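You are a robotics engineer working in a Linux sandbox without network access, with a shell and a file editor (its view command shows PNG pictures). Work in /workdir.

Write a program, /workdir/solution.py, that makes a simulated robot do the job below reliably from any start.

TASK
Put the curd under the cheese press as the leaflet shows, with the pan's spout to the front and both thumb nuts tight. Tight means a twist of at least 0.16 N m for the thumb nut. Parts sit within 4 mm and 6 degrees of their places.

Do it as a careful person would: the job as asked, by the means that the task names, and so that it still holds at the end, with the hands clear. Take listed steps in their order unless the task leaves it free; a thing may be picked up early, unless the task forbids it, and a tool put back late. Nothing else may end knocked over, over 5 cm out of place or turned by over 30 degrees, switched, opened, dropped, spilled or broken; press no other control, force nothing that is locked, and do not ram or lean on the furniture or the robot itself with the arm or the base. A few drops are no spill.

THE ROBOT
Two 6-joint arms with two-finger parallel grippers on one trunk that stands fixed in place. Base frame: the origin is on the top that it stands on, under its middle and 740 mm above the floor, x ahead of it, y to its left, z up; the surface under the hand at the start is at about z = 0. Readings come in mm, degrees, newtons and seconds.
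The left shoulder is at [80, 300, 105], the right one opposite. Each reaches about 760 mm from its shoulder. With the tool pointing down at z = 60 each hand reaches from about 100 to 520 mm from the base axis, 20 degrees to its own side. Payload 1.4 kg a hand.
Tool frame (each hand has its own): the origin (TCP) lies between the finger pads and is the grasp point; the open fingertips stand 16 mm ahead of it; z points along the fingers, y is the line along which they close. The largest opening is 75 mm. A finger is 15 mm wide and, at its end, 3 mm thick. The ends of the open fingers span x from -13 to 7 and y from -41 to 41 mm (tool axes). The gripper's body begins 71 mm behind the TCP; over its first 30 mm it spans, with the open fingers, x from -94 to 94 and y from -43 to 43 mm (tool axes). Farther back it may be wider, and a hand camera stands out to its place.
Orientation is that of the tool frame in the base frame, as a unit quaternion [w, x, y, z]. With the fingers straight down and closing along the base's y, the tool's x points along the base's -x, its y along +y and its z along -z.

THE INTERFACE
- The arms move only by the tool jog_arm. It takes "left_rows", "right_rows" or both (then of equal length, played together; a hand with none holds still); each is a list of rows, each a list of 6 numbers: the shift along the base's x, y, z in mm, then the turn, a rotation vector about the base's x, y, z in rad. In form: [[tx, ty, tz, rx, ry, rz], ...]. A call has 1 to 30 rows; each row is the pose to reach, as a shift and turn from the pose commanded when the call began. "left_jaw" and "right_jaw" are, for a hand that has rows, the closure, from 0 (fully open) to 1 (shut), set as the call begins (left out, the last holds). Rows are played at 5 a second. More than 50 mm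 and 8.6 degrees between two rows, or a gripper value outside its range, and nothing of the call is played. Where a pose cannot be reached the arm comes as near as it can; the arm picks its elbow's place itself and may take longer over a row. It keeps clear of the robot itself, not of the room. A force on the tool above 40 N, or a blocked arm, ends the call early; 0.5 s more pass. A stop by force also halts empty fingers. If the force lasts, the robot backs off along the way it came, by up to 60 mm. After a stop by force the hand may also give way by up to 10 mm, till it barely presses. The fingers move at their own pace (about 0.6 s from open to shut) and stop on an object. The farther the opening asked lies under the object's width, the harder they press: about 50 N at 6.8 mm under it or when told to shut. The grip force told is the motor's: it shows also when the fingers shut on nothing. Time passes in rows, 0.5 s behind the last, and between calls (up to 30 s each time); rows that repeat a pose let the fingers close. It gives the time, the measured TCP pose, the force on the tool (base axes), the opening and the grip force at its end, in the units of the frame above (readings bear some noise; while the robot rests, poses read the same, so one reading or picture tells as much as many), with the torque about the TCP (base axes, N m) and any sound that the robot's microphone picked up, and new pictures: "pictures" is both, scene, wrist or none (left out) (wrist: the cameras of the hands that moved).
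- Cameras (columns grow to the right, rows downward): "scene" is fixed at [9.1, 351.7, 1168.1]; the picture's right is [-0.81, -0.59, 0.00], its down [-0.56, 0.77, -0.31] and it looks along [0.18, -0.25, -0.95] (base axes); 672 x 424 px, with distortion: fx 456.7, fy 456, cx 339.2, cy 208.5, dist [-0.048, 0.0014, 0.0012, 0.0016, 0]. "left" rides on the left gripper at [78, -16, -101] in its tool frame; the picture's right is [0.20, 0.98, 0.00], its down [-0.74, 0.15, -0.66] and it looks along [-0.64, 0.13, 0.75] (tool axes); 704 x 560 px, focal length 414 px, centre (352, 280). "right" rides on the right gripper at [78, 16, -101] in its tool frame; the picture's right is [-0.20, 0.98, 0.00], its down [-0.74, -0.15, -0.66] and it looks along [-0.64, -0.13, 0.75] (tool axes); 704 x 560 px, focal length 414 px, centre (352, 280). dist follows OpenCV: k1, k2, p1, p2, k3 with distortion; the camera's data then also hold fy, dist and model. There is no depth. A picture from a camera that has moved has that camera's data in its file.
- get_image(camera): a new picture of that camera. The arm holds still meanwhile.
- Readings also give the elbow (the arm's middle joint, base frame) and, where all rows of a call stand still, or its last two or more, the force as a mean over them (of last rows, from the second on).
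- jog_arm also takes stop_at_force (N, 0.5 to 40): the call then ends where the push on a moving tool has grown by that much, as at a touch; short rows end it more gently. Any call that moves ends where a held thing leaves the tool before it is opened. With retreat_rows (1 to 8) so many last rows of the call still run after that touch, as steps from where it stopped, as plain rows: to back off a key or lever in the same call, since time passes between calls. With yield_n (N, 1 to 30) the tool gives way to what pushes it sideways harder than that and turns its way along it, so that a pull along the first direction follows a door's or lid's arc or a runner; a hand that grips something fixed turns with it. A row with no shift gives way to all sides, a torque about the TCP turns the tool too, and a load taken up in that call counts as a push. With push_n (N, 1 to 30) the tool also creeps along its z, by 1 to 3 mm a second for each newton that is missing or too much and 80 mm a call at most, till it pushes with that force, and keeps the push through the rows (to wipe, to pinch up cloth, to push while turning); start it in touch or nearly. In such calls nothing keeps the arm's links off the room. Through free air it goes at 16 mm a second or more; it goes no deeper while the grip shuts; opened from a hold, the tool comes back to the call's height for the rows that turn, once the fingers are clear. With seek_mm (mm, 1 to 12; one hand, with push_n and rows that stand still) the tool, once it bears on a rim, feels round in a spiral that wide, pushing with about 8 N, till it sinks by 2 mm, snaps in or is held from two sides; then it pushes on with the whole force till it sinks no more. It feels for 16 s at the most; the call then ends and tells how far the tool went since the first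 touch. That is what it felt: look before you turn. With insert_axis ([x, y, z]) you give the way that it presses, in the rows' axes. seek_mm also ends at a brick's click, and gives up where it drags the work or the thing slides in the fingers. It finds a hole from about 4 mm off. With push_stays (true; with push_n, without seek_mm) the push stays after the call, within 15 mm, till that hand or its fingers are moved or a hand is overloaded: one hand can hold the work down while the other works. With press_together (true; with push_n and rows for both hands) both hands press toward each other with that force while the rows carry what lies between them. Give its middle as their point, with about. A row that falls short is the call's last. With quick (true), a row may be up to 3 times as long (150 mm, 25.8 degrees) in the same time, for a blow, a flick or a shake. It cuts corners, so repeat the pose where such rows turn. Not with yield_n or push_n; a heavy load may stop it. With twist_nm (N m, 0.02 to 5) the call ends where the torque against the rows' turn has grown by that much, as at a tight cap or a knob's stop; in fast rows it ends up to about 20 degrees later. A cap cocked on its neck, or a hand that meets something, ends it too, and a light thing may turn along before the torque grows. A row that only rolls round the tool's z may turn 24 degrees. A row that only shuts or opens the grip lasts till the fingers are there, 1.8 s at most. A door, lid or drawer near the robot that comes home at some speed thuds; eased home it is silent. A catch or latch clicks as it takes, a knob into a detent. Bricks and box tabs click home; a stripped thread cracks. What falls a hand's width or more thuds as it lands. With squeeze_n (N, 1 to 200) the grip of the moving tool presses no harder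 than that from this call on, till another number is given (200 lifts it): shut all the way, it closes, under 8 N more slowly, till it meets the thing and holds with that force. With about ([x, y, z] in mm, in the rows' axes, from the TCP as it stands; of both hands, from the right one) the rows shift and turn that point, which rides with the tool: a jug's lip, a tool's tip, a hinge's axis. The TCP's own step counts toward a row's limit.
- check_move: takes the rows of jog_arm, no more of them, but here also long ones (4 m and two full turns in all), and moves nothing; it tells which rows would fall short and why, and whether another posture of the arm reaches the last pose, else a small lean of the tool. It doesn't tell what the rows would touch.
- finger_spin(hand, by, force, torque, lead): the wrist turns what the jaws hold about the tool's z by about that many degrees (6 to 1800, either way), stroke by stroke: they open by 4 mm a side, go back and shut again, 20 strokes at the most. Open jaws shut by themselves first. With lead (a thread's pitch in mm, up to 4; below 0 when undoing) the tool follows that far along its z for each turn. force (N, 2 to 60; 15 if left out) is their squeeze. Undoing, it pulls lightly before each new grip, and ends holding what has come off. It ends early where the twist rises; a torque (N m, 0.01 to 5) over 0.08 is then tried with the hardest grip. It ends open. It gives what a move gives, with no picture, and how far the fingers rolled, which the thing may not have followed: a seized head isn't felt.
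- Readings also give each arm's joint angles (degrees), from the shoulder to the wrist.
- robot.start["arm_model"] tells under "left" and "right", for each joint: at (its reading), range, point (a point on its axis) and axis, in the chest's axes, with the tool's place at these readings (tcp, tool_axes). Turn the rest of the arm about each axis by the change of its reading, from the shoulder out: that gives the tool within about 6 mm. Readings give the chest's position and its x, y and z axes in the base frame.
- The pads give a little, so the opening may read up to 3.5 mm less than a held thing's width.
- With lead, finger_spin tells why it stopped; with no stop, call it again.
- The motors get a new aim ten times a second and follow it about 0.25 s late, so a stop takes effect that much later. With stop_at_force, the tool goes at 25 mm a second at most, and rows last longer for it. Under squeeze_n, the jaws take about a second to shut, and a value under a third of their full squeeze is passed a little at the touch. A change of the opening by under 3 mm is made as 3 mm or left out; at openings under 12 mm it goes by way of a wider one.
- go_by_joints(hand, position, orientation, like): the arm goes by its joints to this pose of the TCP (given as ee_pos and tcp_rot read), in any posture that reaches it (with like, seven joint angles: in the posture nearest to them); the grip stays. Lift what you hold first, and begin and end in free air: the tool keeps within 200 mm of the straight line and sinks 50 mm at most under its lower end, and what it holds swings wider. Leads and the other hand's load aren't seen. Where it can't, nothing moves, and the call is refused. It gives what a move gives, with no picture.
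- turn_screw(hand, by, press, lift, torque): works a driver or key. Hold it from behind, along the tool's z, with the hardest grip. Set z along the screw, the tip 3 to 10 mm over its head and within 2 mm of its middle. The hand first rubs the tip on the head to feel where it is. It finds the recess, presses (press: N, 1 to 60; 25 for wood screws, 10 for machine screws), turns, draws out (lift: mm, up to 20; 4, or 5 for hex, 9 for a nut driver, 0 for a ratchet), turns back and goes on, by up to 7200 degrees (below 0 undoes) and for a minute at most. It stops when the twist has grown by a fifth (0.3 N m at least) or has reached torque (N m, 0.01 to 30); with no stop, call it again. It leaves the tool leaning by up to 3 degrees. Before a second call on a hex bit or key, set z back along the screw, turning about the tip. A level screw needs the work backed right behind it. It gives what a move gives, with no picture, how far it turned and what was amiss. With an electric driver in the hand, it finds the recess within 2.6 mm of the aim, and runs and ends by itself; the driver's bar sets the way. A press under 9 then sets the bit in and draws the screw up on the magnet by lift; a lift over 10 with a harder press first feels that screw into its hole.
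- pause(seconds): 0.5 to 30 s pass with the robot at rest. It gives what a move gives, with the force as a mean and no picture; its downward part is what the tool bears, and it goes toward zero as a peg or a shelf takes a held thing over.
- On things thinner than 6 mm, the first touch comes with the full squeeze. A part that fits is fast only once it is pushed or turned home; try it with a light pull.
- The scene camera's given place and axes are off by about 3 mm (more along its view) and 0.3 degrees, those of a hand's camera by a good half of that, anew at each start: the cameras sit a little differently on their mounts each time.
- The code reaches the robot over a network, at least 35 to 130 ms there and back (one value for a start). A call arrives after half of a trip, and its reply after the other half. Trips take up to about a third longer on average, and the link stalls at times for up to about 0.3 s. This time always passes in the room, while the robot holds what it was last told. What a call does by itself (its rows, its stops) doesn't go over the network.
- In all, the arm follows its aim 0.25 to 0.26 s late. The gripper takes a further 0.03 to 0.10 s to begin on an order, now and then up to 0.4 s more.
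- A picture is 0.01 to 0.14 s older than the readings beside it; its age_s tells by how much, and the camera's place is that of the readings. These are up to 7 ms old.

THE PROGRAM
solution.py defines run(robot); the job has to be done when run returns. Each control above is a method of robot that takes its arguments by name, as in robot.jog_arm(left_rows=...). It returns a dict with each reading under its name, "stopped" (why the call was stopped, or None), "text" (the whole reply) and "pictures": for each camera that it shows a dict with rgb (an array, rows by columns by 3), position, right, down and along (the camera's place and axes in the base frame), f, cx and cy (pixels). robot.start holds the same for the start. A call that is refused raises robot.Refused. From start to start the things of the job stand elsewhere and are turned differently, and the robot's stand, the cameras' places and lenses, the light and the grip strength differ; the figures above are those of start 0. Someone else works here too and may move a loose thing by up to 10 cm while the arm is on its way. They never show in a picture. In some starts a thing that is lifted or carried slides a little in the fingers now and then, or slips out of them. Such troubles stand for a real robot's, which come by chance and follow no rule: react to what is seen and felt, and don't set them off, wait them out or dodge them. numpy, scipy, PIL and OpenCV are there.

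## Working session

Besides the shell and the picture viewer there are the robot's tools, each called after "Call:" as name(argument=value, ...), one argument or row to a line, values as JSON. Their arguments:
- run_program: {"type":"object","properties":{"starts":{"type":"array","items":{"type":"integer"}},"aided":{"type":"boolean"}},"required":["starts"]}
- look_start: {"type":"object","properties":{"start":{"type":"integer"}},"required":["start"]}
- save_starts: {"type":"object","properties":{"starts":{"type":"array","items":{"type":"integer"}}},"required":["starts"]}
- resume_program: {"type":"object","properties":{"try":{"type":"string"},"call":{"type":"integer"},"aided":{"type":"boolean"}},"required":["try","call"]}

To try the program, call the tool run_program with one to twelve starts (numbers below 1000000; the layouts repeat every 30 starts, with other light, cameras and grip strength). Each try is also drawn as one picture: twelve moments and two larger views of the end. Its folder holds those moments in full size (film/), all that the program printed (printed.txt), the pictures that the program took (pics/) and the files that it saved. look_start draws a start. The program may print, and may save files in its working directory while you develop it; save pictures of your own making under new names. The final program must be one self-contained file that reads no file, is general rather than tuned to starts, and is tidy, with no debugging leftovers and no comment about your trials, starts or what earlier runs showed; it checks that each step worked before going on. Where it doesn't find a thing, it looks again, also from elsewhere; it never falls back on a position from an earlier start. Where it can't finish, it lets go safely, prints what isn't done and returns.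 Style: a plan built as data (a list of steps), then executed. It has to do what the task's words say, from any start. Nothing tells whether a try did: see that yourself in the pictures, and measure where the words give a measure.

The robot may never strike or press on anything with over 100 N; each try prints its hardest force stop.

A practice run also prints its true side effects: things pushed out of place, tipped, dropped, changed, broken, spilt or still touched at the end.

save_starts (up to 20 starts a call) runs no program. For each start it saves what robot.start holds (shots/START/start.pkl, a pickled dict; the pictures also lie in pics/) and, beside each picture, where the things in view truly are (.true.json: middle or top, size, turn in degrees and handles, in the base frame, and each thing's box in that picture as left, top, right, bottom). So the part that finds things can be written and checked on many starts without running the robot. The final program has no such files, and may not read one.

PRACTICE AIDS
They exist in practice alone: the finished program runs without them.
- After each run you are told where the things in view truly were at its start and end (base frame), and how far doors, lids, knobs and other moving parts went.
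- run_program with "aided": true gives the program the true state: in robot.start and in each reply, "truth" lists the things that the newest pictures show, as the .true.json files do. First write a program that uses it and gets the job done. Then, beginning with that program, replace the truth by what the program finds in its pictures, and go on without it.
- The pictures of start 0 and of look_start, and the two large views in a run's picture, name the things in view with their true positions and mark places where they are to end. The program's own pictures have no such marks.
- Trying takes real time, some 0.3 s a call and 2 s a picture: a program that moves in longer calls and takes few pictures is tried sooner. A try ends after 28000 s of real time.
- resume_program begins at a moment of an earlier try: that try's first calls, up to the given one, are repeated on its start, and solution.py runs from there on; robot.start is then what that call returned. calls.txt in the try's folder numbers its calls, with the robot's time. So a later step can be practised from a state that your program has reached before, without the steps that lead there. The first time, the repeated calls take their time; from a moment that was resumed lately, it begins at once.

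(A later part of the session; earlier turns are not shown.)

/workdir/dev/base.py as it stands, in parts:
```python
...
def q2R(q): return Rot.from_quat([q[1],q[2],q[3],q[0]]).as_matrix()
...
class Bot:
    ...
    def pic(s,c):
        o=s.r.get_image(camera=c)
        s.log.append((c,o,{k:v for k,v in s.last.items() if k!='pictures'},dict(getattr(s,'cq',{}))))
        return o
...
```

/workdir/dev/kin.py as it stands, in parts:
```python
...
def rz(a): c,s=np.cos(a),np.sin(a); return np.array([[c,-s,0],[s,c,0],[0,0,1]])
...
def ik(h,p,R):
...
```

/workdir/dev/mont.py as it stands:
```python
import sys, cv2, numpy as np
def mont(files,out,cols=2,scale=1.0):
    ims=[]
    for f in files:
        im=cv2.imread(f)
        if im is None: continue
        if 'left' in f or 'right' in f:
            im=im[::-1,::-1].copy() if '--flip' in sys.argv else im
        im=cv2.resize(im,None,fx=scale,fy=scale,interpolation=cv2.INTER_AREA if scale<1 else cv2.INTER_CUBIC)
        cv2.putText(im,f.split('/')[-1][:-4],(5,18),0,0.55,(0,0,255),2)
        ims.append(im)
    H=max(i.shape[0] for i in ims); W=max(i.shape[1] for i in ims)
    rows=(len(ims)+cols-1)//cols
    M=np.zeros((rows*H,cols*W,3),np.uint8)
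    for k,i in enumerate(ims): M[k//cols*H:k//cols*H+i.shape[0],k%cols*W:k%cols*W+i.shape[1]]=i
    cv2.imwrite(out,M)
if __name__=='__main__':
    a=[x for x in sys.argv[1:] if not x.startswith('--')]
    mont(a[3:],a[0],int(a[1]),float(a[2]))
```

Call:
run_program(
  starts=[0],
  aided=true,
)

```text
start 0: the program ran to its end; ended at 175 s after 97 calls; force stops 0; side effects: none; picture: runs/006_start0/film.png
truly, at the start (base frame, mm): whey pan middle [357.0, 241.0, 10.0], turned -58.0 degrees; curd mould middle [451.0, -131.0, 41.0], turned -114.0 degrees; wooden follower middle [467.0, -289.0, 32.0], turned 40.0 degrees; cross bar middle [406.0, 459.0, 10.0], turned 156.0 degrees; coil spring middle [155.0, -105.0, 15.0], turned -171.0 degrees; coil spring middle [262.0, -212.0, 15.0], turned -6.0 degrees; thumb nut middle [213.0, 364.0, 7.0], turned 73.0 degrees; thumb nut middle [338.0, 365.0, 7.0], turned 90.0 degrees; leaflet middle [642.0, 8.0, 133.0], turned -87.0 degrees
truly, at the end (base frame, mm): whey pan middle [357.0, 241.0, 10.0], turned -58.0 degrees; curd mould middle [451.0, -131.0, 41.0], turned -114.0 degrees; wooden follower middle [467.0, -289.0, 32.0], turned 40.0 degrees; cross bar middle [406.0, 459.0, 10.0], turned 156.0 degrees; coil spring middle [155.0, -105.0, 15.0], turned -171.0 degrees; coil spring middle [262.0, -212.0, 15.0], turned -6.0 degrees; thumb nut middle [213.0, 364.0, 7.0], turned 73.0 degrees; thumb nut middle [338.0, 365.0, 7.0], turned 90.0 degrees; leaflet middle [642.0, 8.0, 133.0], turned -87.0 degrees
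. -1. -1. -1.] qerr [0.83, 0.34, -0.13, -0.67, 0.21, 0.25] F [-0.3, 0.4, -0.2] None
right goq [236.8 -87.6 333.8] err [-1.   0.5  1.3] dir [-1.  1. -1.  1. -1.  1.] qerr [0.21, -0.11, -0.15, 0.07, 0.02, 0.45] F [0.9, 0.0, -0.6] None
right goq [ 250.  -150.5  246.1] err [0.4 0.2 0.4] dir [ 1. -1.  1. -1.  1. -1.] qerr [0.05, 0.06, -0.08, -0.03, 0.08, -0.2] F [0.2, -0.6, -1.1] None
right goq [230.8 -75.1 278.8] err [ 0.7 -0.5  1.1] dir [ 1.  1. -1.  1.  1. -1.] qerr [0.07, -0.02, 0.01, 0.03, 0.55, -0.13] F [0.3, -0.3, -0.1] None
right goq [ 221.2 -151.4  255.1] err [-0.1  0.2 -1.6] dir [-1. -1.  1. -1. -1. -1.] qerr [0.18, -0.09, 0.44, -0.24, 0.18, -0.0] F [-0.8, 0.8, 0.8] None
right goq [249.  -45.5 315.1] err [-0.6  1.3  0.4] dir [-1.  1. -1.  1. -1.  1.] qerr [0.15, 0.04, 0.01, -0.07, -0.22, 0.48] F [-0.1, -0.6, -0.7] None
right goq [ 206.2 -149.1  243.9] err [ 0.4 -0.1 -0.2] dir [ 1. -1.  1. -1.  1. -1.] qerr [0.14, -0.1, 0.2, -0.14, 0.28, -0.26] F [-0.3, 0.1, 0.8] None
right goq [ 229.1 -123.2  264. ] err [0.4 0.8 0.6] dir [ 1.  1.  1. -1.  1. -1.] qerr [0.21, 0.25, -0.09, 0.07, 0.49, -0.4] F [0.0, 0.8, 0.3] None
right goq [ 181.1 -131.4  235. ] err [-0.4  1.2 -0.6] dir [-1.  1. -1.  1. -1.  1.] qerr [-0.08, 0.28, -0.14, -0.03, -0.31, 0.15] F [0.2, 0.6, 0.7] None
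right goq [ 240.  -224.3  286.1] err [-3.7  0.7  0.7] dir [-1. -1. -1.  1. -1. -1.] qerr [0.24, -0.5, -0.04, 0.55, -0.33, -0.46] F [0.2, 0.1, -0.3] None
right goq [ 265.2 -174.3  295. ] err [ 0.5 -0.8  1.2] dir [ 1.  1. -1. -1.  1. -1.] qerr [-0.07, 0.04, -0.28, 0.2, 0.21, -0.51] F [0.2, -0.3, 0.8] None
right goq [214.  -71.4 285.5] err [0.3 0.3 0.1] dir [ 1.  1. -1.  1.  1. -1.] qerr [-0.03, 0.06, -0.03, -0.05, 0.05, -0.13] F [-0.3, 0.1, -1.2] None
right goq [ 215.2 -158.8  258.6] err [ 0.   0.7 -0. ] dir [ 1. -1.  1. -1.  1.  1.] qerr [0.29, 0.23, 0.01, -0.02, 0.39, 0.46] F [0.3, -0.3, 0.8] None
right goq [208.7 -68.8 258.9] err [-2.1  1.8  0.7] dir [ 1.  1. -1.  1. -1. -1.] qerr [0.46, -0.07, -0.11, -0.07, -0.15, -0.34] F [0.7, -0.5, -0.5] None
right goq [ 222.2 -161.   250.8] err [-0.5 -0.  -0.8] dir [-1. -1.  1. -1. -1.  1.] qerr [-0.16, -0.06, 0.13, 0.01, -0.33, 0.08] F [0.1, 0.2, 0.2] None
right goq [ 239.8 -144.1  268.9] err [0.3 1.3 1.4] dir [ 1.  1. -1. -1.  1. -1.] qerr [0.38, 0.32, -0.33, -0.0, 0.47, 0.11] F [0.4, -0.4, -1.2] None
right goq [ 410.4 -300.   296.8] err [-0.6  0.6  0.7] dir [-1.  1. -1.  1. -1.  1.] qerr [-0.01, 0.12, -0.4, 0.41, -0.18, 0.18] F [-1.0, -0.9, -0.3] None
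```

```bash
cd /workdir; ls runs
```

```text
002_start1
004_start0
005_start0
006_start0
```

```bash
cd /workdir/runs/006_start0/pics; ls *.png | tr '\n' ' '; F=($(ls *left.png | tail -n +2)); python3 /workdir/dev/mont.py /workdir/dev/v.png 2 1 ${F[1]} ${F[2]} ${F[3]} ${F[8]} --flip
```

```text
000_left.png 000_right.png 000_scene.png 006_scene.png 010_left.png 012_left.png 014_left.png 017_left.png 019_left.png 021_left.png 024_left.png 026_left.png 029_left.png 031_left.png 034_left.png 036_left.png 038_left.png 041_left.png 044_left.png 046_left.png 049_left.png 051_left.png 053_left.png 057_left.png 059_left.png 062_left.png 067_right.png 070_right.png 073_right.png 076_right.png 078_right.png 081_right.png 083_right.png 086_right.png 088_right.png 091_right.png 093_right.png 096_right.png 098_right.png 100_right.png 103_right.png 105_right.png 107_right.png 110_right.png 112_right.png 114_right.png 116_right.png 119_right.png 
```

View /workdir/dev/v.png

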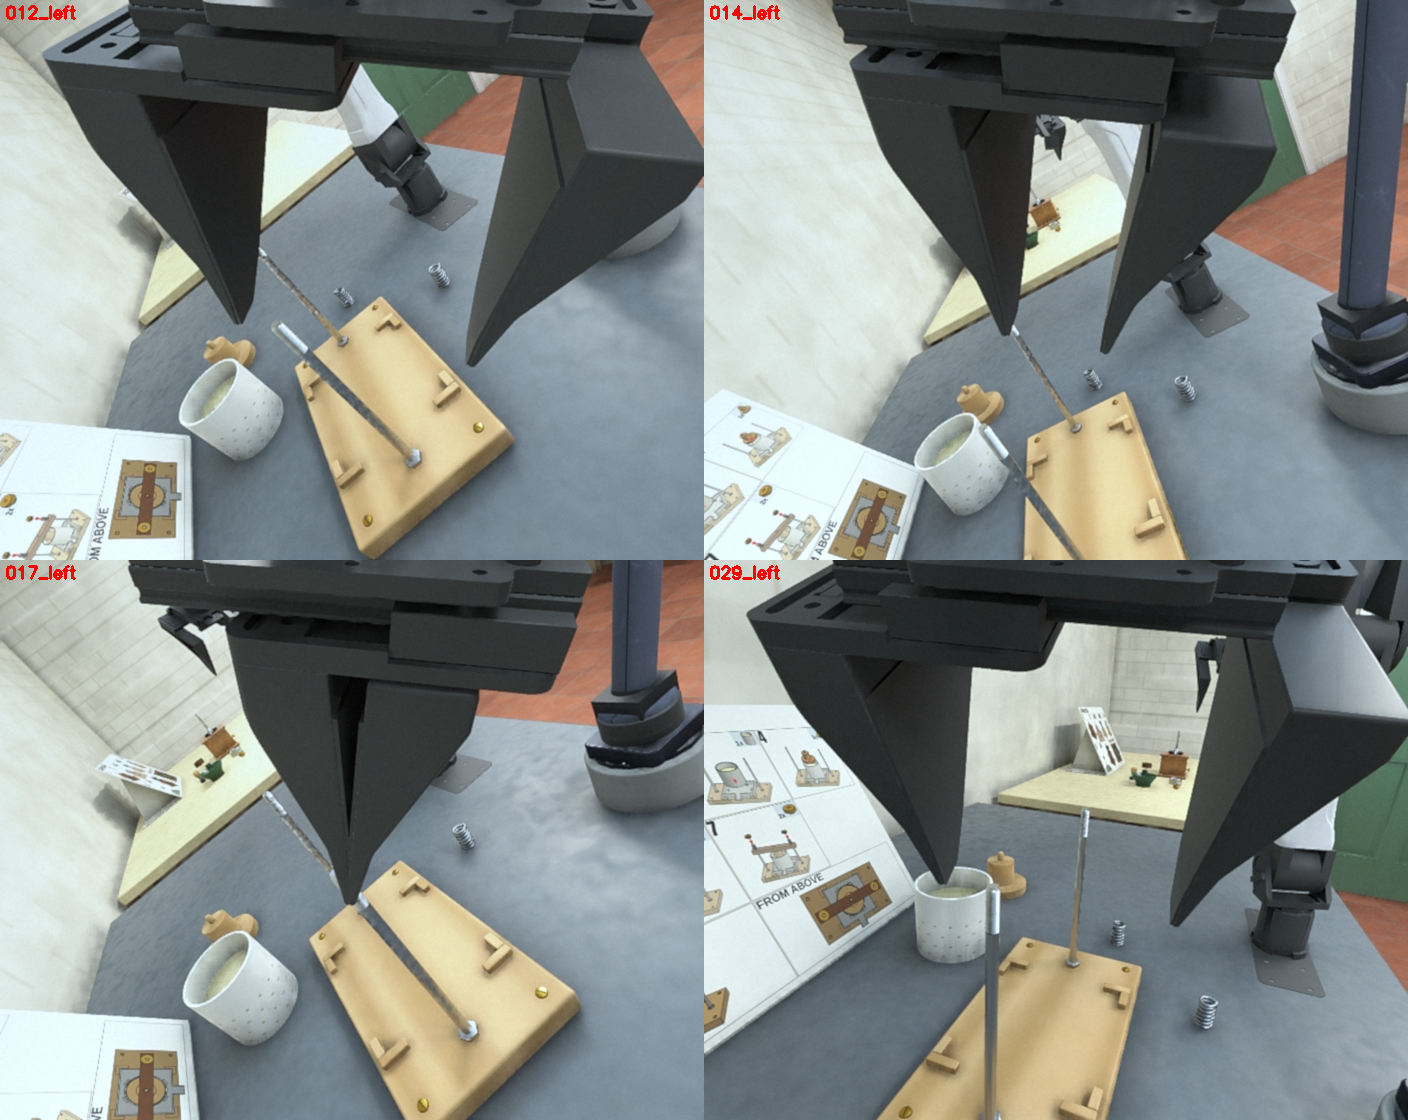

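```bash
cd /workdir; cat > dev/vis0.py <<'E'
import numpy as np, cv2, pickle
def proj(p,X):
    D=np.asarray(X,float)-p['position']; z=D@p['along']; x=D@p['right']/z; y=D@p['down']/z
    if 'dist' in p:
        k1,k2,p1,p2,k3=p['dist']; r=x*x+y*y; g=1+r*(k1+r*(k2+r*k3))
        x,y=x*g+2*p1*x*y+p2*(r+2*x*x),y*g+p1*(r+2*y*y)+2*p2*x*y
    return np.stack([p['cx']+p['f']*x,p['cy']+p.get('fy',p['f'])*y],-1)
def rect(p,x0,x1,y0,y1,z,res):
    xs=np.arange(x1,x0,-res); ys=np.arange(y1,y0,-res)
    X,Y=np.meshgrid(xs,ys,indexing='ij'); uv=proj(p,np.stack([X,Y,0*X+z],-1)).astype(np.float32)
    return cv2.remap(p['rgb'],uv[...,0],uv[...,1],cv2.INTER_CUBIC)
E
python3 - <<'E'
import sys; sys.path.insert(0,'dev')
from vis0 import *
L=pickle.load(open('runs/006_start0/log.pkl','rb'))
p=L[0][1]['pictures']['scene']
im=rect(p,150,400,-170,170,20,0.5)[...,::-1].copy()
for x in range(160,400,20): cv2.putText(im,str(x),(0,int((400-x)*2)+4),0,0.35,(0,0,255)); cv2.line(im,(25,(400-x)*2),(35,(400-x)*2),(0,0,255))
for y in range(-160,170,20): cv2.putText(im,str(y),((170-y)*2-10,10),0,0.35,(0,0,255)); cv2.line(im,((170-y)*2,12),((170-y)*2,22),(0,0,255))
s=p['rgb'][...,::-1]; s=cv2.copyMakeBorder(s,0,500-424,0,0,0)
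cv2.imwrite('dev/v.png',np.hstack([im,s]))
print(L[1][1].keys(), L[1][1]['truth'][0])
E
```

```text
dict_keys(['stopped', 'text', 'taken', 'truth', 'pictures']) {'name': 'whey pan', 'centre': [357.0, 241.0, 10.0], 'size': [128.0, 142.0, 20.0], 'yaw': -58.0, 'tilt': 0, 'foot_top_z': [0.0, 20.0]}
```

View /workdir/dev/v.png

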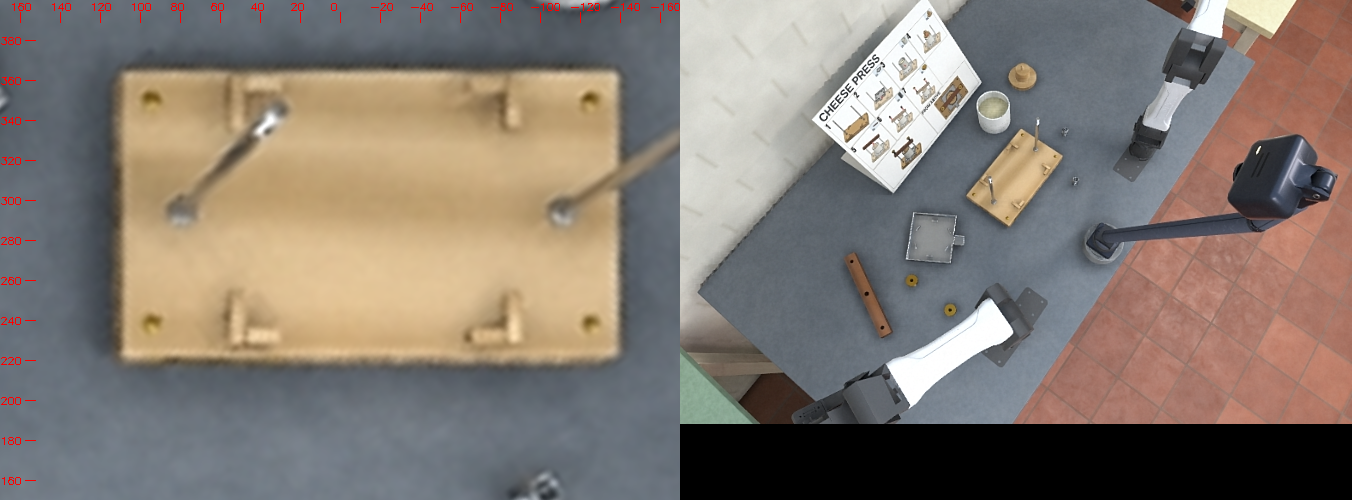

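```bash
cd /workdir; python3 - <<'E'
import sys; sys.path.insert(0,'dev')
from vis0 import *
L=pickle.load(open('runs/006_start0/log.pkl','rb'))
c=[]
for i,(h,o,l,cq) in enumerate(L[1:],1):
    p=o['pictures'][h]
    for X in ([294,80,190],[294,-110,190]):
        uv=proj(p,X); d=np.linalg.norm(X-p['position'])
        if 60<uv[0]<640 and 50<uv[1]<200 : c.append((d,i,h,uv))
c.sort(key=lambda t:t[0]); ims=[]
for d,i,h,uv in c[:6]:
    print(d,i,h,uv); im=L[i][1]['pictures'][h]['rgb']
    ims.append(cv2.resize(cv2.getRectSubPix(im,(140,140),tuple(uv))[::-1,::-1,::-1],None,fx=3,fy=3,interpolation=cv2.INTER_CUBIC))
cv2.imwrite('dev/v.png',np.vstack([np.hstack(ims[:3]),np.hstack(ims[3:6])]))
E
```

```text
166.79865107368224 7 left [272.88235396 162.86040983]
192.30780015381592 31 right [296.09089953 126.13442176]
194.0872484219404 13 left [415.96548297  96.76114263]
203.48958204291444 29 right [339.50142145 187.31837138]
203.8773650997089 26 right [322.65504645 103.49811711]
206.12823678477434 35 right [199.6540928   93.62313888]
```

View /workdir/dev/v.png

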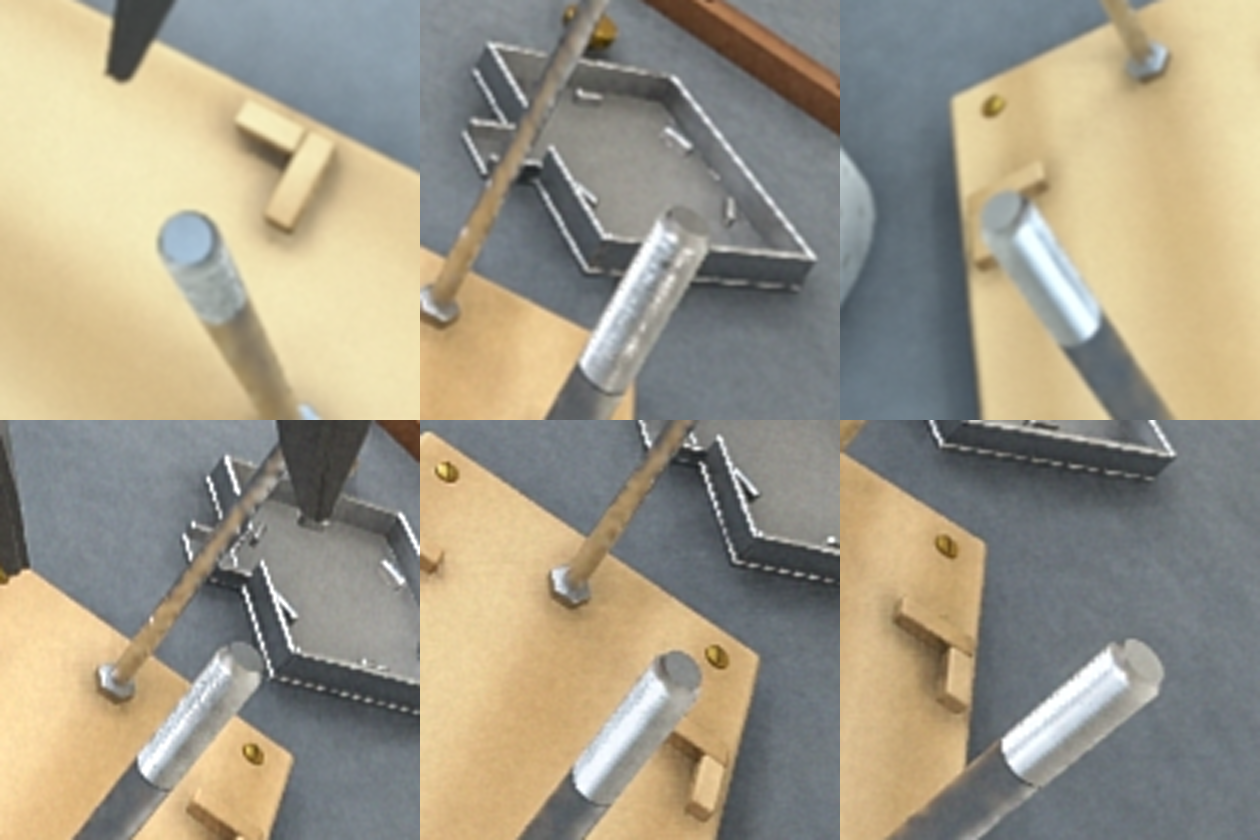

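```bash
cd /workdir; cat > dev/t3.py <<'E'
import pickle,sys; sys.path.insert(0,'dev')
from kin import *; from base import *
L=pickle.load(open('runs/006_start0/log.pkl','rb'))
for h in ('left','right'):
  for c,o,l,cq in L:
    if c==h:
        p=o['pictures'][h]; R=q2R(l[h+'_tcp_rot']); C=R.T@np.array([p['right'],p['down'],p['along']]).T; e=R.T@(p['position']-l[h+'_ee_pos'])
        print(h,np.round(e,2).tolist(),np.round(C.T,4).tolist(),l[h+'_opening'],p['f']); break
for c,o,l,cq in L[1:5]: print(l['left_opening'])
c,o,l,cq=L[1];p=o['pictures']['left']; R=q2R(l['left_tcp_rot']); C=R.T@np.array([p['right'],p['down'],p['along']]).T; e=R.T@(p['position']-l['left_ee_pos'])
def tri(obs,s):
    A=np.zeros((3,3));b=np.zeros(3)
    for (u,v),op in obs:
        d=C@[(703-u-352)/413.5,(559-v-280)/413.5,1]; d/=np.linalg.norm(d); M=np.eye(3)-np.outer(d,d); A+=M; b+=M@(e-[0,s*op/2,0])
    return np.linalg.solve(A,b)
for n,s,a in [('tipnear',1,[((237,323),75),((301,333),30),((347,343),0)]),('tipfar',1,[((253,301),75),((314,310),30)]),('inner far root',1,[((268,108),75),((330,117),30)]),
   ('inner near root',1,[((140,96),75),((254,108),30),((330,115),0)]),('outer knee',1,[((203,271),75),((272,283),30),((319,292),0)]),('outer2',1,[((97,150),75),((183,165),30),((246,176),0)]),
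   ('tipnear',-1,[((470,365),75),((400,352),30),((352,344),0)]),('outer knee',-1,[((521,315),75),((433,303),30),((374,294),0)]),('ridge',-1,[((586,153),75),((478,141),30),((398,135),0)]),
   ('outer3',-1,[((570,148),30),((477,138),0)]),('outer2',-1,[((690,197),75),((557,187),30),((467,175),0)]),('inner far root',-1,[((523,77),75),((441,125),30)])]:
    print(n,s,tri(a,s))
E
python3 dev/t3.py
```

```text
left [78.9, -15.67, -101.13] [[0.2042, 0.979, 0.0005], [-0.7385, 0.1544, -0.6562], [-0.6425, 0.1336, 0.7546]] 75.0 413.5
right [77.61, 16.12, -101.27] [[-0.203, 0.9792, 0.0017], [-0.7399, -0.1522, -0.6553], [-0.6416, -0.1342, 0.7554]] 75.0 413.5
75.0
75.0
30.3
0.0
tipnear 1 [ 8.8  0.3 12.4]
tipfar 1 [-3.4 -0.3 15.6]
inner far root 1 [-52.6   4.1 -30.6]
inner near root 1 [ 10.3   2.3 -64.3]
outer knee 1 [ 3.8  9.6 -5.2]
outer2 1 [  6.3  23.6 -46.7]
tipnear -1 [ 8.3 -1.6 13.7]
outer knee -1 [ 10.1  -7.8 -16.1]
ridge -1 [ -2.   -9.5 -55.4]
outer3 -1 [ 12.  -23.5 -64. ]
outer2 -1 [ 11.4 -23.7 -56.4]
inner far root -1 [-10.5   1.2 -59.8]
```

```bash
cd /workdir; cat > dev/vis1.py <<'E'
import numpy as np, cv2, pickle
from scipy.spatial.transform import Rotation as Rot
from kin import *
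from base import q2R
def unit(v): return v/np.maximum(np.linalg.norm(v,axis=-1,keepdims=True),1e-9)
FINGERS=np.array([[[235,326,344,347],[245,325,354,346],[255,301,362,322],[269,108,376,115],[269,0,376,0],[42,0,125,0],[42,56,222,66],[94,150,244,177],[202,273,317,293]],
  [[465,367,346,347],[475,367,356,347],[524,316,375,295],[691,199,469,177],[720,160,480,136],[642,45,552,132],[642,0,600,0],[522,0,352,0],[522,77,352,110]]],float)
class View:
    def __init__(s,pic,hand=None,read=None):
        s.rgb=pic['rgb']; s.hand=hand; s.pic=pic
        s.T=np.eye(4); s.T[:3,:3]=np.array([pic['right'],pic['down'],pic['along']]).T; s.T[:3,3]=pic['position']
        u,_,v=np.linalg.svd(s.T[:3,:3]); s.T[:3,:3]=u@v
        s.f=np.array([pic['f'],pic.get('fy',pic['f'])]); s.c=np.array([pic['cx'],pic['cy']])-0.5; s.dist=pic.get('dist')
        H,W=s.rgb.shape[:2]; s.free=np.zeros((H,W),np.uint8); s.free[3:-3,3:-3]=1
        if hand:
            s.tool=np.eye(4); s.tool[:3,:3]=q2R(read[hand+'_tcp_rot']); s.tool[:3,3]=read[hand+'_ee_pos']
            s.mount=np.linalg.inv(s.tool)@s.T; s.q=ik(hand,s.tool[:3,3],s.tool[:3,:3])
            t=read[hand+'_opening']/75; m=np.zeros((H,W),np.uint8)
            for F in FINGERS:
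                P=[W-1,H-1]-(F[:,:2]*t+F[:,2:]*(1-t))
                if hand=='right': P[:,0]=W-1-P[:,0]
                cv2.fillPoly(m,[np.round(P).astype(np.int32)],1)
            m[H-125:]=1
            s.free&=1-cv2.dilate(m,np.ones((13,13),np.uint8))
        g=np.log(cv2.GaussianBlur(s.rgb.astype(np.float32),(0,0),0.8)+25)
        s.feat=np.dstack([g.mean(2),2*(g[...,0]-g[...,2]),2*(g[...,1]-0.5*(g[...,0]+g[...,2]))])
    def px(s,C):
        x=C[...,:2]/np.maximum(C[...,2:],1)
        if s.dist is not None:
            k1,k2,p1,p2,k3=s.dist; r=np.minimum((x*x).sum(-1,keepdims=True),2); a,b=x[...,:1],x[...,1:]
            x=x*(1+r*(k1+r*(k2+r*k3)))+np.concatenate([2*p1*a*b+p2*(r+2*a*a),p1*(r+2*b*b)+2*p2*a*b],-1)
        return x*s.f+s.c
    def isfree(s,uv):
        H,W=s.free.shape; u=np.clip(np.round(uv),0,[W-1,H-1]).astype(int); return s.free[u[...,1],u[...,0]]>0
def ap(T,P): return P@T[:3,:3].T+T[:3,3]
def se3(x):
    T=np.eye(4); T[:3,:3]=Rot.from_rotvec(x[3:]).as_matrix(); T[:3,3]=x[:3]; return T
def box(x0,x1,y0,y1,z0,z1,r=0,yaw=0,n=(8,8,2),tag=''):
    lo=np.minimum([x0,y0,z0],[x1,y1,z1]); hi=np.maximum([x0,y0,z0],[x1,y1,z1])
    return dict(k='box',c=(lo+hi)/2,h=(hi-lo)/2,r=r,R=rz(np.radians(yaw)),n=n,tag=tag)
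def cyl(x,y,r,z0,z1,ri=0,n=(24,8),tag='',solid=True,b=0): return dict(k='cyl',c=np.array([x,y,0.]),r=r,ri=ri,z=(z0,z1),n=n,tag=tag,solid=solid,b=b)
def outline(solids,eye):
    out=[]
    for s in solids:
        if s['k']=='box':
            e=s['R'].T@eye-s['c']; I=np.eye(3)
            for a in range(3):
                n=s['n'][a]
                if not n: continue
                t=(np.arange(n)+.5)/n*2-1; b,c=(a+1)%3,(a+2)%3
                for sb in(-1,1):
                    for sc in(-1,1):
                        hi=s['h']-s['r']; P=np.outer(t,I[a]*(s['h'][a]-min(2,s['h'][a]/2)))+sb*hi[b]*I[b]+sc*hi[c]*I[c]
                        f1,f2=sb*e[b]>s['h'][b],sc*e[c]>s['h'][c]; m=unit(sb*I[b]+sc*I[c])
                        if f1!=f2: m2=unit(np.cross(I[a],e-P[0])); m=m2*np.sign(m2@m)
                        low=(b==2 and sb<0) or (c==2 and sc<0)
                        out.append(((P+m*s['r']+s['c'])@s['R'].T,np.tile(s['R']@I[a],(n,1)),np.full(n,(f1 or f2)*1),[s['tag']+('-c' if f1 and f2 else '-l' if low else '-s')]*n))
        else:
            n,m=s['n']; a=(np.arange(n)+.5)/max(n,1)*2*np.pi; N=np.c_[np.cos(a),np.sin(a),0*a]; T=np.c_[-np.sin(a),np.cos(a),0*a]; e=eye-s['c']
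            for j,z in enumerate(s['z'] if s['z'][1]>s['z'][0] else s['z'][:1]):
                up=j==1 or s['z'][0]==s['z'][1]; sg=1 if up else -1
                P=N*(s['r']-s['b'])+[0,0,z-sg*s['b']]; f1=((e-P)*N).sum(1)>0; f2=sg*(e[2]-z)>0
                M=unit(N+[0,0,sg]); V=unit(np.cross(T,e-P)); V*=np.sign((V*M).sum(1))[:,None]
                out.append((P+np.where((f1!=f2)[:,None],V,M)*s['b']+s['c'],T,(f1|f2)*1,[s['tag']+('-t' if up else '-l')]*n))
            if s['ri']: out.append((N*s['ri']+[0,0,s['z'][1]]+s['c'],T,np.ones(n),[s['tag']+'-i']*n))
            if m:
                d=np.hypot(e[0],e[1]); z=s['z'][0]+(np.arange(m)+.5)/m*(s['z'][1]-s['z'][0])
                for sg in(-1,1):
                    a=np.arctan2(e[1],e[0])+sg*np.arccos(min(1,s['r']/d))
                    out.append((np.c_[np.full(m,s['r']*np.cos(a)),np.full(m,s['r']*np.sin(a)),z]+s['c'],np.tile([0,0,1.],(m,1)),np.full(m,(d>s['r']*1.2)*1),[s['tag']+'-s']*m))
    return np.vstack([o[0] for o in out]),np.vstack([o[1] for o in out]),np.concatenate([o[2] for o in out])>0,np.array(sum((o[3] for o in out),[]))
def hidden(solids,eye,P,e=0.35):
    hid=np.zeros(len(P),bool); D=P-eye; end=1-1.0/np.linalg.norm(D,axis=1); D=np.where(abs(D)<1e-9,1e-9,D)
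    for s in solids:
        if s['k']=='box':
            o=s['R'].T@eye-s['c']; d=D@s['R']; d=np.where(abs(d)<1e-9,1e-9,d); h=s['h']-e-s['r']*0.6
            a,b=(-h-o)/d,(h-o)/d; t0=np.minimum(a,b).max(1); t1=np.maximum(a,b).min(1)
            hid|=(np.maximum(t0,0)<np.minimum(t1,end))
        elif s['solid'] and s['z'][1]-s['z'][0]>2*e:
            o=eye-s['c']; A=(D[:,:2]**2).sum(1); B=D[:,:2]@o[:2]
            def span(r):
                q=np.sqrt(np.maximum(B*B-A*(o[:2]@o[:2]-r*r),0)); return (-B-q)/A,(-B+q)/A
            ee=e+0.6*s['b']
            a,b=(s['z'][0]+ee-o[2])/D[:,2],(s['z'][1]-ee-o[2])/D[:,2]; u,v=span(s['r']-ee)
            t0=np.maximum(np.maximum(np.minimum(a,b),u),0); t1=np.minimum(np.minimum(np.maximum(a,b),v),end)
            hit=t0<t1
            if s['ri']:
                u,v=span(s['ri']+e); hit&=~((u<=t0)&(t1<=v))
            hid|=hit
    return hid
def samp(img,uv):
    sh=uv.shape[:-1]; u=uv.reshape(-1,2).astype(np.float32); n=len(u); u=np.vstack([u,np.zeros((-n%512,2),np.float32)]).reshape(-1,512,2)
    o=cv2.remap(img,u,None,cv2.INTER_LINEAR,borderMode=cv2.BORDER_REPLICATE); return o.reshape(-1,*img.shape[2:])[:n].reshape(*sh,*img.shape[2:])
def edges(v,uv,nrm,rad,w=(1,1,1),thr=0.03):
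    t=np.arange(-rad-1,rad+1.01,0.5); tan=nrm[:,::-1]*[1,-1]
    G=uv[:,None,None]+nrm[:,None,None]*t[None,:,None,None]+tan[:,None,None]*np.array([-1.2,0,1.2])[None,None,:,None]
    F=samp(v.feat,G).mean(2); g=np.linalg.norm((F[:,2:]-F[:,:-2])*w,axis=-1); t=t[1:-1]
    a,b,c=g[:,:-2],g[:,1:-1],g[:,2:]; pk=(b>=a)&(b>c)&(b>thr)&v.isfree(G[:,2:-2,1])
    pos=t[1:-1]+0.25*(a-c)/np.minimum(a-2*b+c,-1e-6)
    return pos,np.where(pk,b,0)
def frame(v,M,P,T):
    uv=v.px(ap(M,P)); t=unit(v.px(ap(M,P+0.2*T))-uv); return uv,t[:,::-1]*[1,-1]
def draw(v,uv,col=(0,0,255),im=None,z=1):
    if im is None: im=cv2.resize(v.rgb[...,::-1],None,fx=z,fy=z,interpolation=cv2.INTER_CUBIC)
    for u in uv:
        if np.abs(u).max()<3000: cv2.circle(im,tuple(np.round(((u+.5)*z-.5)*8).astype(int)),8,col,-1,cv2.LINE_AA,3)
    return im
E
cat > dev/t4.py <<'E'
import pickle,sys; sys.path.insert(0,'dev')
from vis1 import *
np.set_printoptions(precision=2,suppress=True,linewidth=200)
D0=dict(W=72,Ln=125,H=20,r=2,rod=95,rr=4,top=198,th=168,sx=56,sy=110,sr=4.5,bx=59,by=65,bt=6,bh=6,bl=17,br=0.7)
def press(d):
    S=[box(-d['W'],d['W'],-d['Ln'],d['Ln'],0,d['H'],d['r'],n=(24,40,3),tag='slab')]
    for a in(-1,1):
        S+=[cyl(0,a*d['rod'],d['rr'],d['H']+6,d['th'],n=(0,24),tag='rod'),cyl(0,a*d['rod'],d['rr'],d['th'],d['top'],n=(12,8),tag='tip',b=0.8),cyl(0,a*d['rod'],6.5,d['H'],d['H']+5,n=(0,0))]
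        for b in(-1,1):
            S+=[cyl(b*d['sx'],a*d['sy'],d['sr'],d['H']+.5,d['H']+.5,n=(10,0),tag='screw'),
                box(b*d['bx'],b*(d['bx']+d['bt']),a*(d['by']-d['bl']),a*d['by'],d['H'],d['H']+d['bh'],d['br'],n=(1,4,0),tag='br'),
                box(b*(d['bx']-d['bl']),b*(d['bx']+d['bt']),a*d['by'],a*(d['by']+d['bt']),d['H'],d['H']+d['bh'],d['br'],n=(5,1,0),tag='br')]
    return S
B=se3([294,-15,0,0,0,0])
def pts(v,M,d):
    eye=np.linalg.inv(M)[:3,3]; S=press(d); P,T,ok,tag=outline(S,eye)
    ok&=~hidden(S,eye,P); uv,n=frame(v,M,P,T); ok&=v.isfree(uv)&(ap(M,P)[:,2]>20)
    return P,T,ok,tag,uv,n
def coarse(v,M,d):
    P,T,ok,tag,uv,n=pts(v,M,d); ok&=np.isin(tag,['slab-s','slab-l','screw-t']); P,n=ap(M,P[ok]),n[ok]
    c=cv2.GaussianBlur(v.feat[...,1],(0,0),2); G=np.dstack([cv2.Sobel(c,5,1,0),cv2.Sobel(c,5,0,1)])*v.free[...,None]
    g=np.radians(np.stack(np.meshgrid(np.arange(-6,6.1,.4),np.arange(-6,6.1,.4),np.arange(-6,6.1,1.5)),-1).reshape(-1,3))
    R=Rot.from_rotvec(g).as_matrix(); U=v.px(np.einsum('kij,nj->kni',R,P))
    sc=np.minimum(abs((samp(G,U)*n).sum(-1)),0.8).mean(1); return se3(np.r_[0,0,0,g[sc.argmax()]])@M
def refine(v,M,d,rads=(12,8,5,3,3),first=False):
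    for k,rad in enumerate(rads):
        P,T,ok,tag,uv,n=pts(v,M,d)
        if rad>6: ok&=np.isin(tag,['slab-s','slab-l','screw-t','rod-s','tip-s'])
        P,uv,n=P[ok],uv[ok],n[ok]; pos,st=edges(v,uv,n,rad); x=np.zeros(6); C=ap(M,P)
        J=np.stack([((v.px(ap(se3(e*1e-4),C))-uv)*n).sum(1)*1e4 for e in np.eye(6)],1)
        for it in range(8):
            sg=rad/2*0.8**it+0.5; r=pos-(J@x)[:,None]; sc=np.minimum(st,0.2)/(1+(r/sg)**2); j=sc.argmax(1); i=np.arange(len(j)); w=sc[i,j]/(1+(r[i,j]/sg)**2)*5
            x=np.linalg.solve(J.T@(J*w[:,None])+np.diag([1e-2]*3+[100]*3),J.T@(w*pos[i,j]))
        M=se3(x)@M
    return M,(ok,uv+n*pos[i,j][:,None],n,w)
def load(run):
    return [View(o['pictures'][c],None if c=='scene' else c,l) for c,o,l,cq in pickle.load(open(run+'/log.pkl','rb'))]
if __name__=='__main__':
    V=load('runs/006_start0'); Ms=[]
    for v in V:
        M=np.linalg.inv(v.T)@B
        if v.hand: M=coarse(v,M,D0)
        M,o=refine(v,M,D0) if v.hand else (M,None); Ms.append(M)
        if v.hand:
            Tt=B@np.linalg.inv(M)@np.linalg.inv(v.mount); print(v.hand,v.q.round(),Tt[:3,3]-v.tool[:3,3],np.degrees(Rot.from_matrix(Tt[:3,:3]@v.tool[:3,:3].T).as_rotvec()),o[0].sum(),o[3].mean().round(2))
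    pickle.dump(Ms,open('dev/Ms.pkl','wb'))
    ims=[]
    for i in (7,26):
        P,T,ok,tag,uv,n=pts(V[i],Ms[i],D0); im=draw(V[i],uv[ok],z=2); im[cv2.resize(V[i].free,None,fx=2,fy=2)==0,1]+=40; ims.append(im[:560])
    cv2.imwrite('dev/v.png',np.vstack(ims))
E
python3 dev/t4.py
```

```text
left [ 57. -37. 111.  72.  94. -94.] [-6.35 -0.67 -1.87] [ 0.62 -1.25 -2.08] 389 0.44
left [ 37. -37. 111.  71.  85. -87.] [-5.3  -1.54 -0.7 ] [ 0.72 -1.43 -2.22] 441 0.47
left [ 49. -38.  96.  82.  88. -60.] [-5.1   0.05 -0.07] [ 0.25 -1.62 -1.99] 349 0.42
left [ 36. -25. 106.  66.  81. -91.] [-6.3  -1.29 -0.23] [ 0.71 -1.64 -2.09] 381 0.48
left [ 69. -39. 105.  85.  95. -58.] [-6.    1.05 -1.37] [ 0.29 -1.31 -2.31] 409 0.38
left [ 75. -39. 110.  83. 119. -84.] [-6.82  0.45 -2.63] [ 0.57 -0.89 -1.98] 491 0.39
left [ 59.   1.  81.  82. 100. -96.] [-7.29 -1.27 -3.86] [ 0.36 -0.5  -2.34] 423 0.44
left [ 84. -33. 112.  73. 127. -69.] [-6.74 -1.04 -2.95] [ 1.59 -0.82 -1.89] 452 0.4
left [ 33. -15.  90.  82.  70. -42.] [-2.73  0.29 -2.17] [ 0.01 -1.54 -2.24] 430 0.38
left [ 40. -12.  88.  73.  77.  87.] [-5.23  6.61 -4.79] [-0.13 -1.26 -2.09] 351 0.42
left [ 61. -39. 101.  80.  96. -58.] [-5.29 -0.01 -2.07] [ 0.53 -1.35 -2.08] 401 0.39
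left [ 56. -32. 106.  71. 101. -51.] [-4.69 -0.61 -1.3 ] [ 0.89 -0.87 -2.29] 435 0.42
left [ 54. -10.  84.  82.  86. -64.] [-6.7   2.1  -4.78] [-0.29 -1.39 -2.28] 277 0.49
left [ 26. -16.  90.  78.  61.  78.] [-5.92  5.88 -5.2 ] [-0.39 -1.73 -2.18] 448 0.42
left [ 55. -40. 105.  82. 103. -72.] [-6.08 -1.27 -1.2 ] [ 0.54 -1.06 -2.19] 391 0.46
left [ 20. -35. 104.  83.  64. -53.] [-3.54  0.71 -0.21] [ 0.26 -2.07 -1.88] 412 0.42
left [26.  1. 89. 82. 59. 89.] [ 8.64  5.47 -0.61] [-0.94  1.78 -1.69] 346 0.36
left [30. 10. 73. 82. 62. 48.] [-4.94  5.88 -5.07] [-0.6  -1.78 -1.94] 372 0.42
left [33. -7. 96. 68. 70. 90.] [ 3.39  3.84 -1.38] [-0.15  0.93 -2.03] 237 0.48
left [ 24. -31.  99.  81.  68. -94.] [-5.15 -0.93 -0.41] [ 0.42 -1.8  -2.  ] 398 0.44
left [ 33. -32. 103.  78.  67. -53.] [-2.55  0.85 -1.18] [ 0.26 -1.75 -1.85] 406 0.37
left [ 17. -15. 101.  75.  54.  61.] [-5.55  4.01 -3.38] [-0.22 -1.91 -1.97] 405 0.4
right [31. -8. 88. 72. 60. 95.] [-5.52  4.91 -1.62] [ 0.87  1.09 -2.22] 404 0.48
right [ 43. -36. 106.  76.  92. -98.] [-7.66  8.34 -2.18] [ 2.11  0.62 -2.11] 404 0.53
right [ 28. -14.  89.  85.  65.  92.] [-5.49  5.05 -1.53] [ 1.12  0.72 -2.2 ] 322 0.52
right [ 41. -24.  95.  79.  78. -87.] [ 1.2  -5.88 -2.35] [ 2.92  2.28 -1.23] 327 0.27
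right [ 43.  -9.  82.  84.  87. -15.] [-0.3   0.28 -8.28] [ 3.15  0.97 -1.21] 351 0.34
right [ 83. -38. 113.  75. 116. -75.] [-11.03   7.74  -5.06] [ 1.85  1.12 -1.94] 349 0.5
right [ 36. -28. 104.  71.  80. -89.] [ 3.15  3.89 -1.86] [ 2.5   3.16 -2.24] 335 0.33
right [ 28. -18.  85.  80.  68.  94.] [-6.77  5.67 -0.33] [ 1.41  0.76 -1.92] 380 0.51
right [ 34. -30. 105.  71.  69. -81.] [ -0.67 -13.45  -8.68] [ 4.16  1.12 -0.27] 296 0.3
right [ 79. -15.  96.  77. 122. -86.] [-10.35   6.76  -7.07] [ 2.18  0.75 -2.11] 464 0.45
right [ 63. -35. 108.  75. 101. -92.] [1.08 5.97 2.17] [ 2.17  3.57 -1.91] 383 0.31
right [36. -3. 71. 84. 72. 74.] [-7.08  6.64 -1.62] [ 1.17  0.77 -2.09] 494 0.46
right [ 59. -30. 103.  79.  92. -71.] [ -7.11 -10.9  -11.32] [ 4.08  0.52 -1.  ] 375 0.27
right [ 77. -28. 108.  74. 122. -88.] [-9.72  6.89 -5.66] [ 2.25  0.72 -2.04] 495 0.47
right [ 75. -24. 101.  80. 107. -38.] [-7.51 -2.32 -6.79] [ 2.96  1.36 -1.65] 375 0.33
right [ 19. -35.  98.  83.  71. -91.] [-5.37  9.12 -0.84] [ 1.91  0.34 -1.92] 394 0.49
right [ 31. -26.  92.  80.  74. -93.] [4.83 2.81 1.74] [ 1.77  2.2  -0.78] 344 0.33
right [ 76. -14.  88.  84. 108. -96.] [-10.94   8.87  -4.97] [ 1.27  0.85 -2.48] 277 0.54
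right [ 79. -34. 111.  78. 122. -74.] [-9.96  7.54 -5.07] [ 2.18  0.83 -2.02] 479 0.48
right [ 82. -16.  99.  79. 119. -92.] [-10.8    6.17  -7.38] [ 1.99  0.57 -2.42] 384 0.46
right [ 50. -39. 111.  67.  88. -66.] [-2.96 -5.27 -8.17] [3.71 0.89 0.33] 334 0.28
right [ 63. -36. 110.  66. 106. -82.] [3.08 5.24 1.78] [ 2.39  3.77 -1.73] 381 0.32
```

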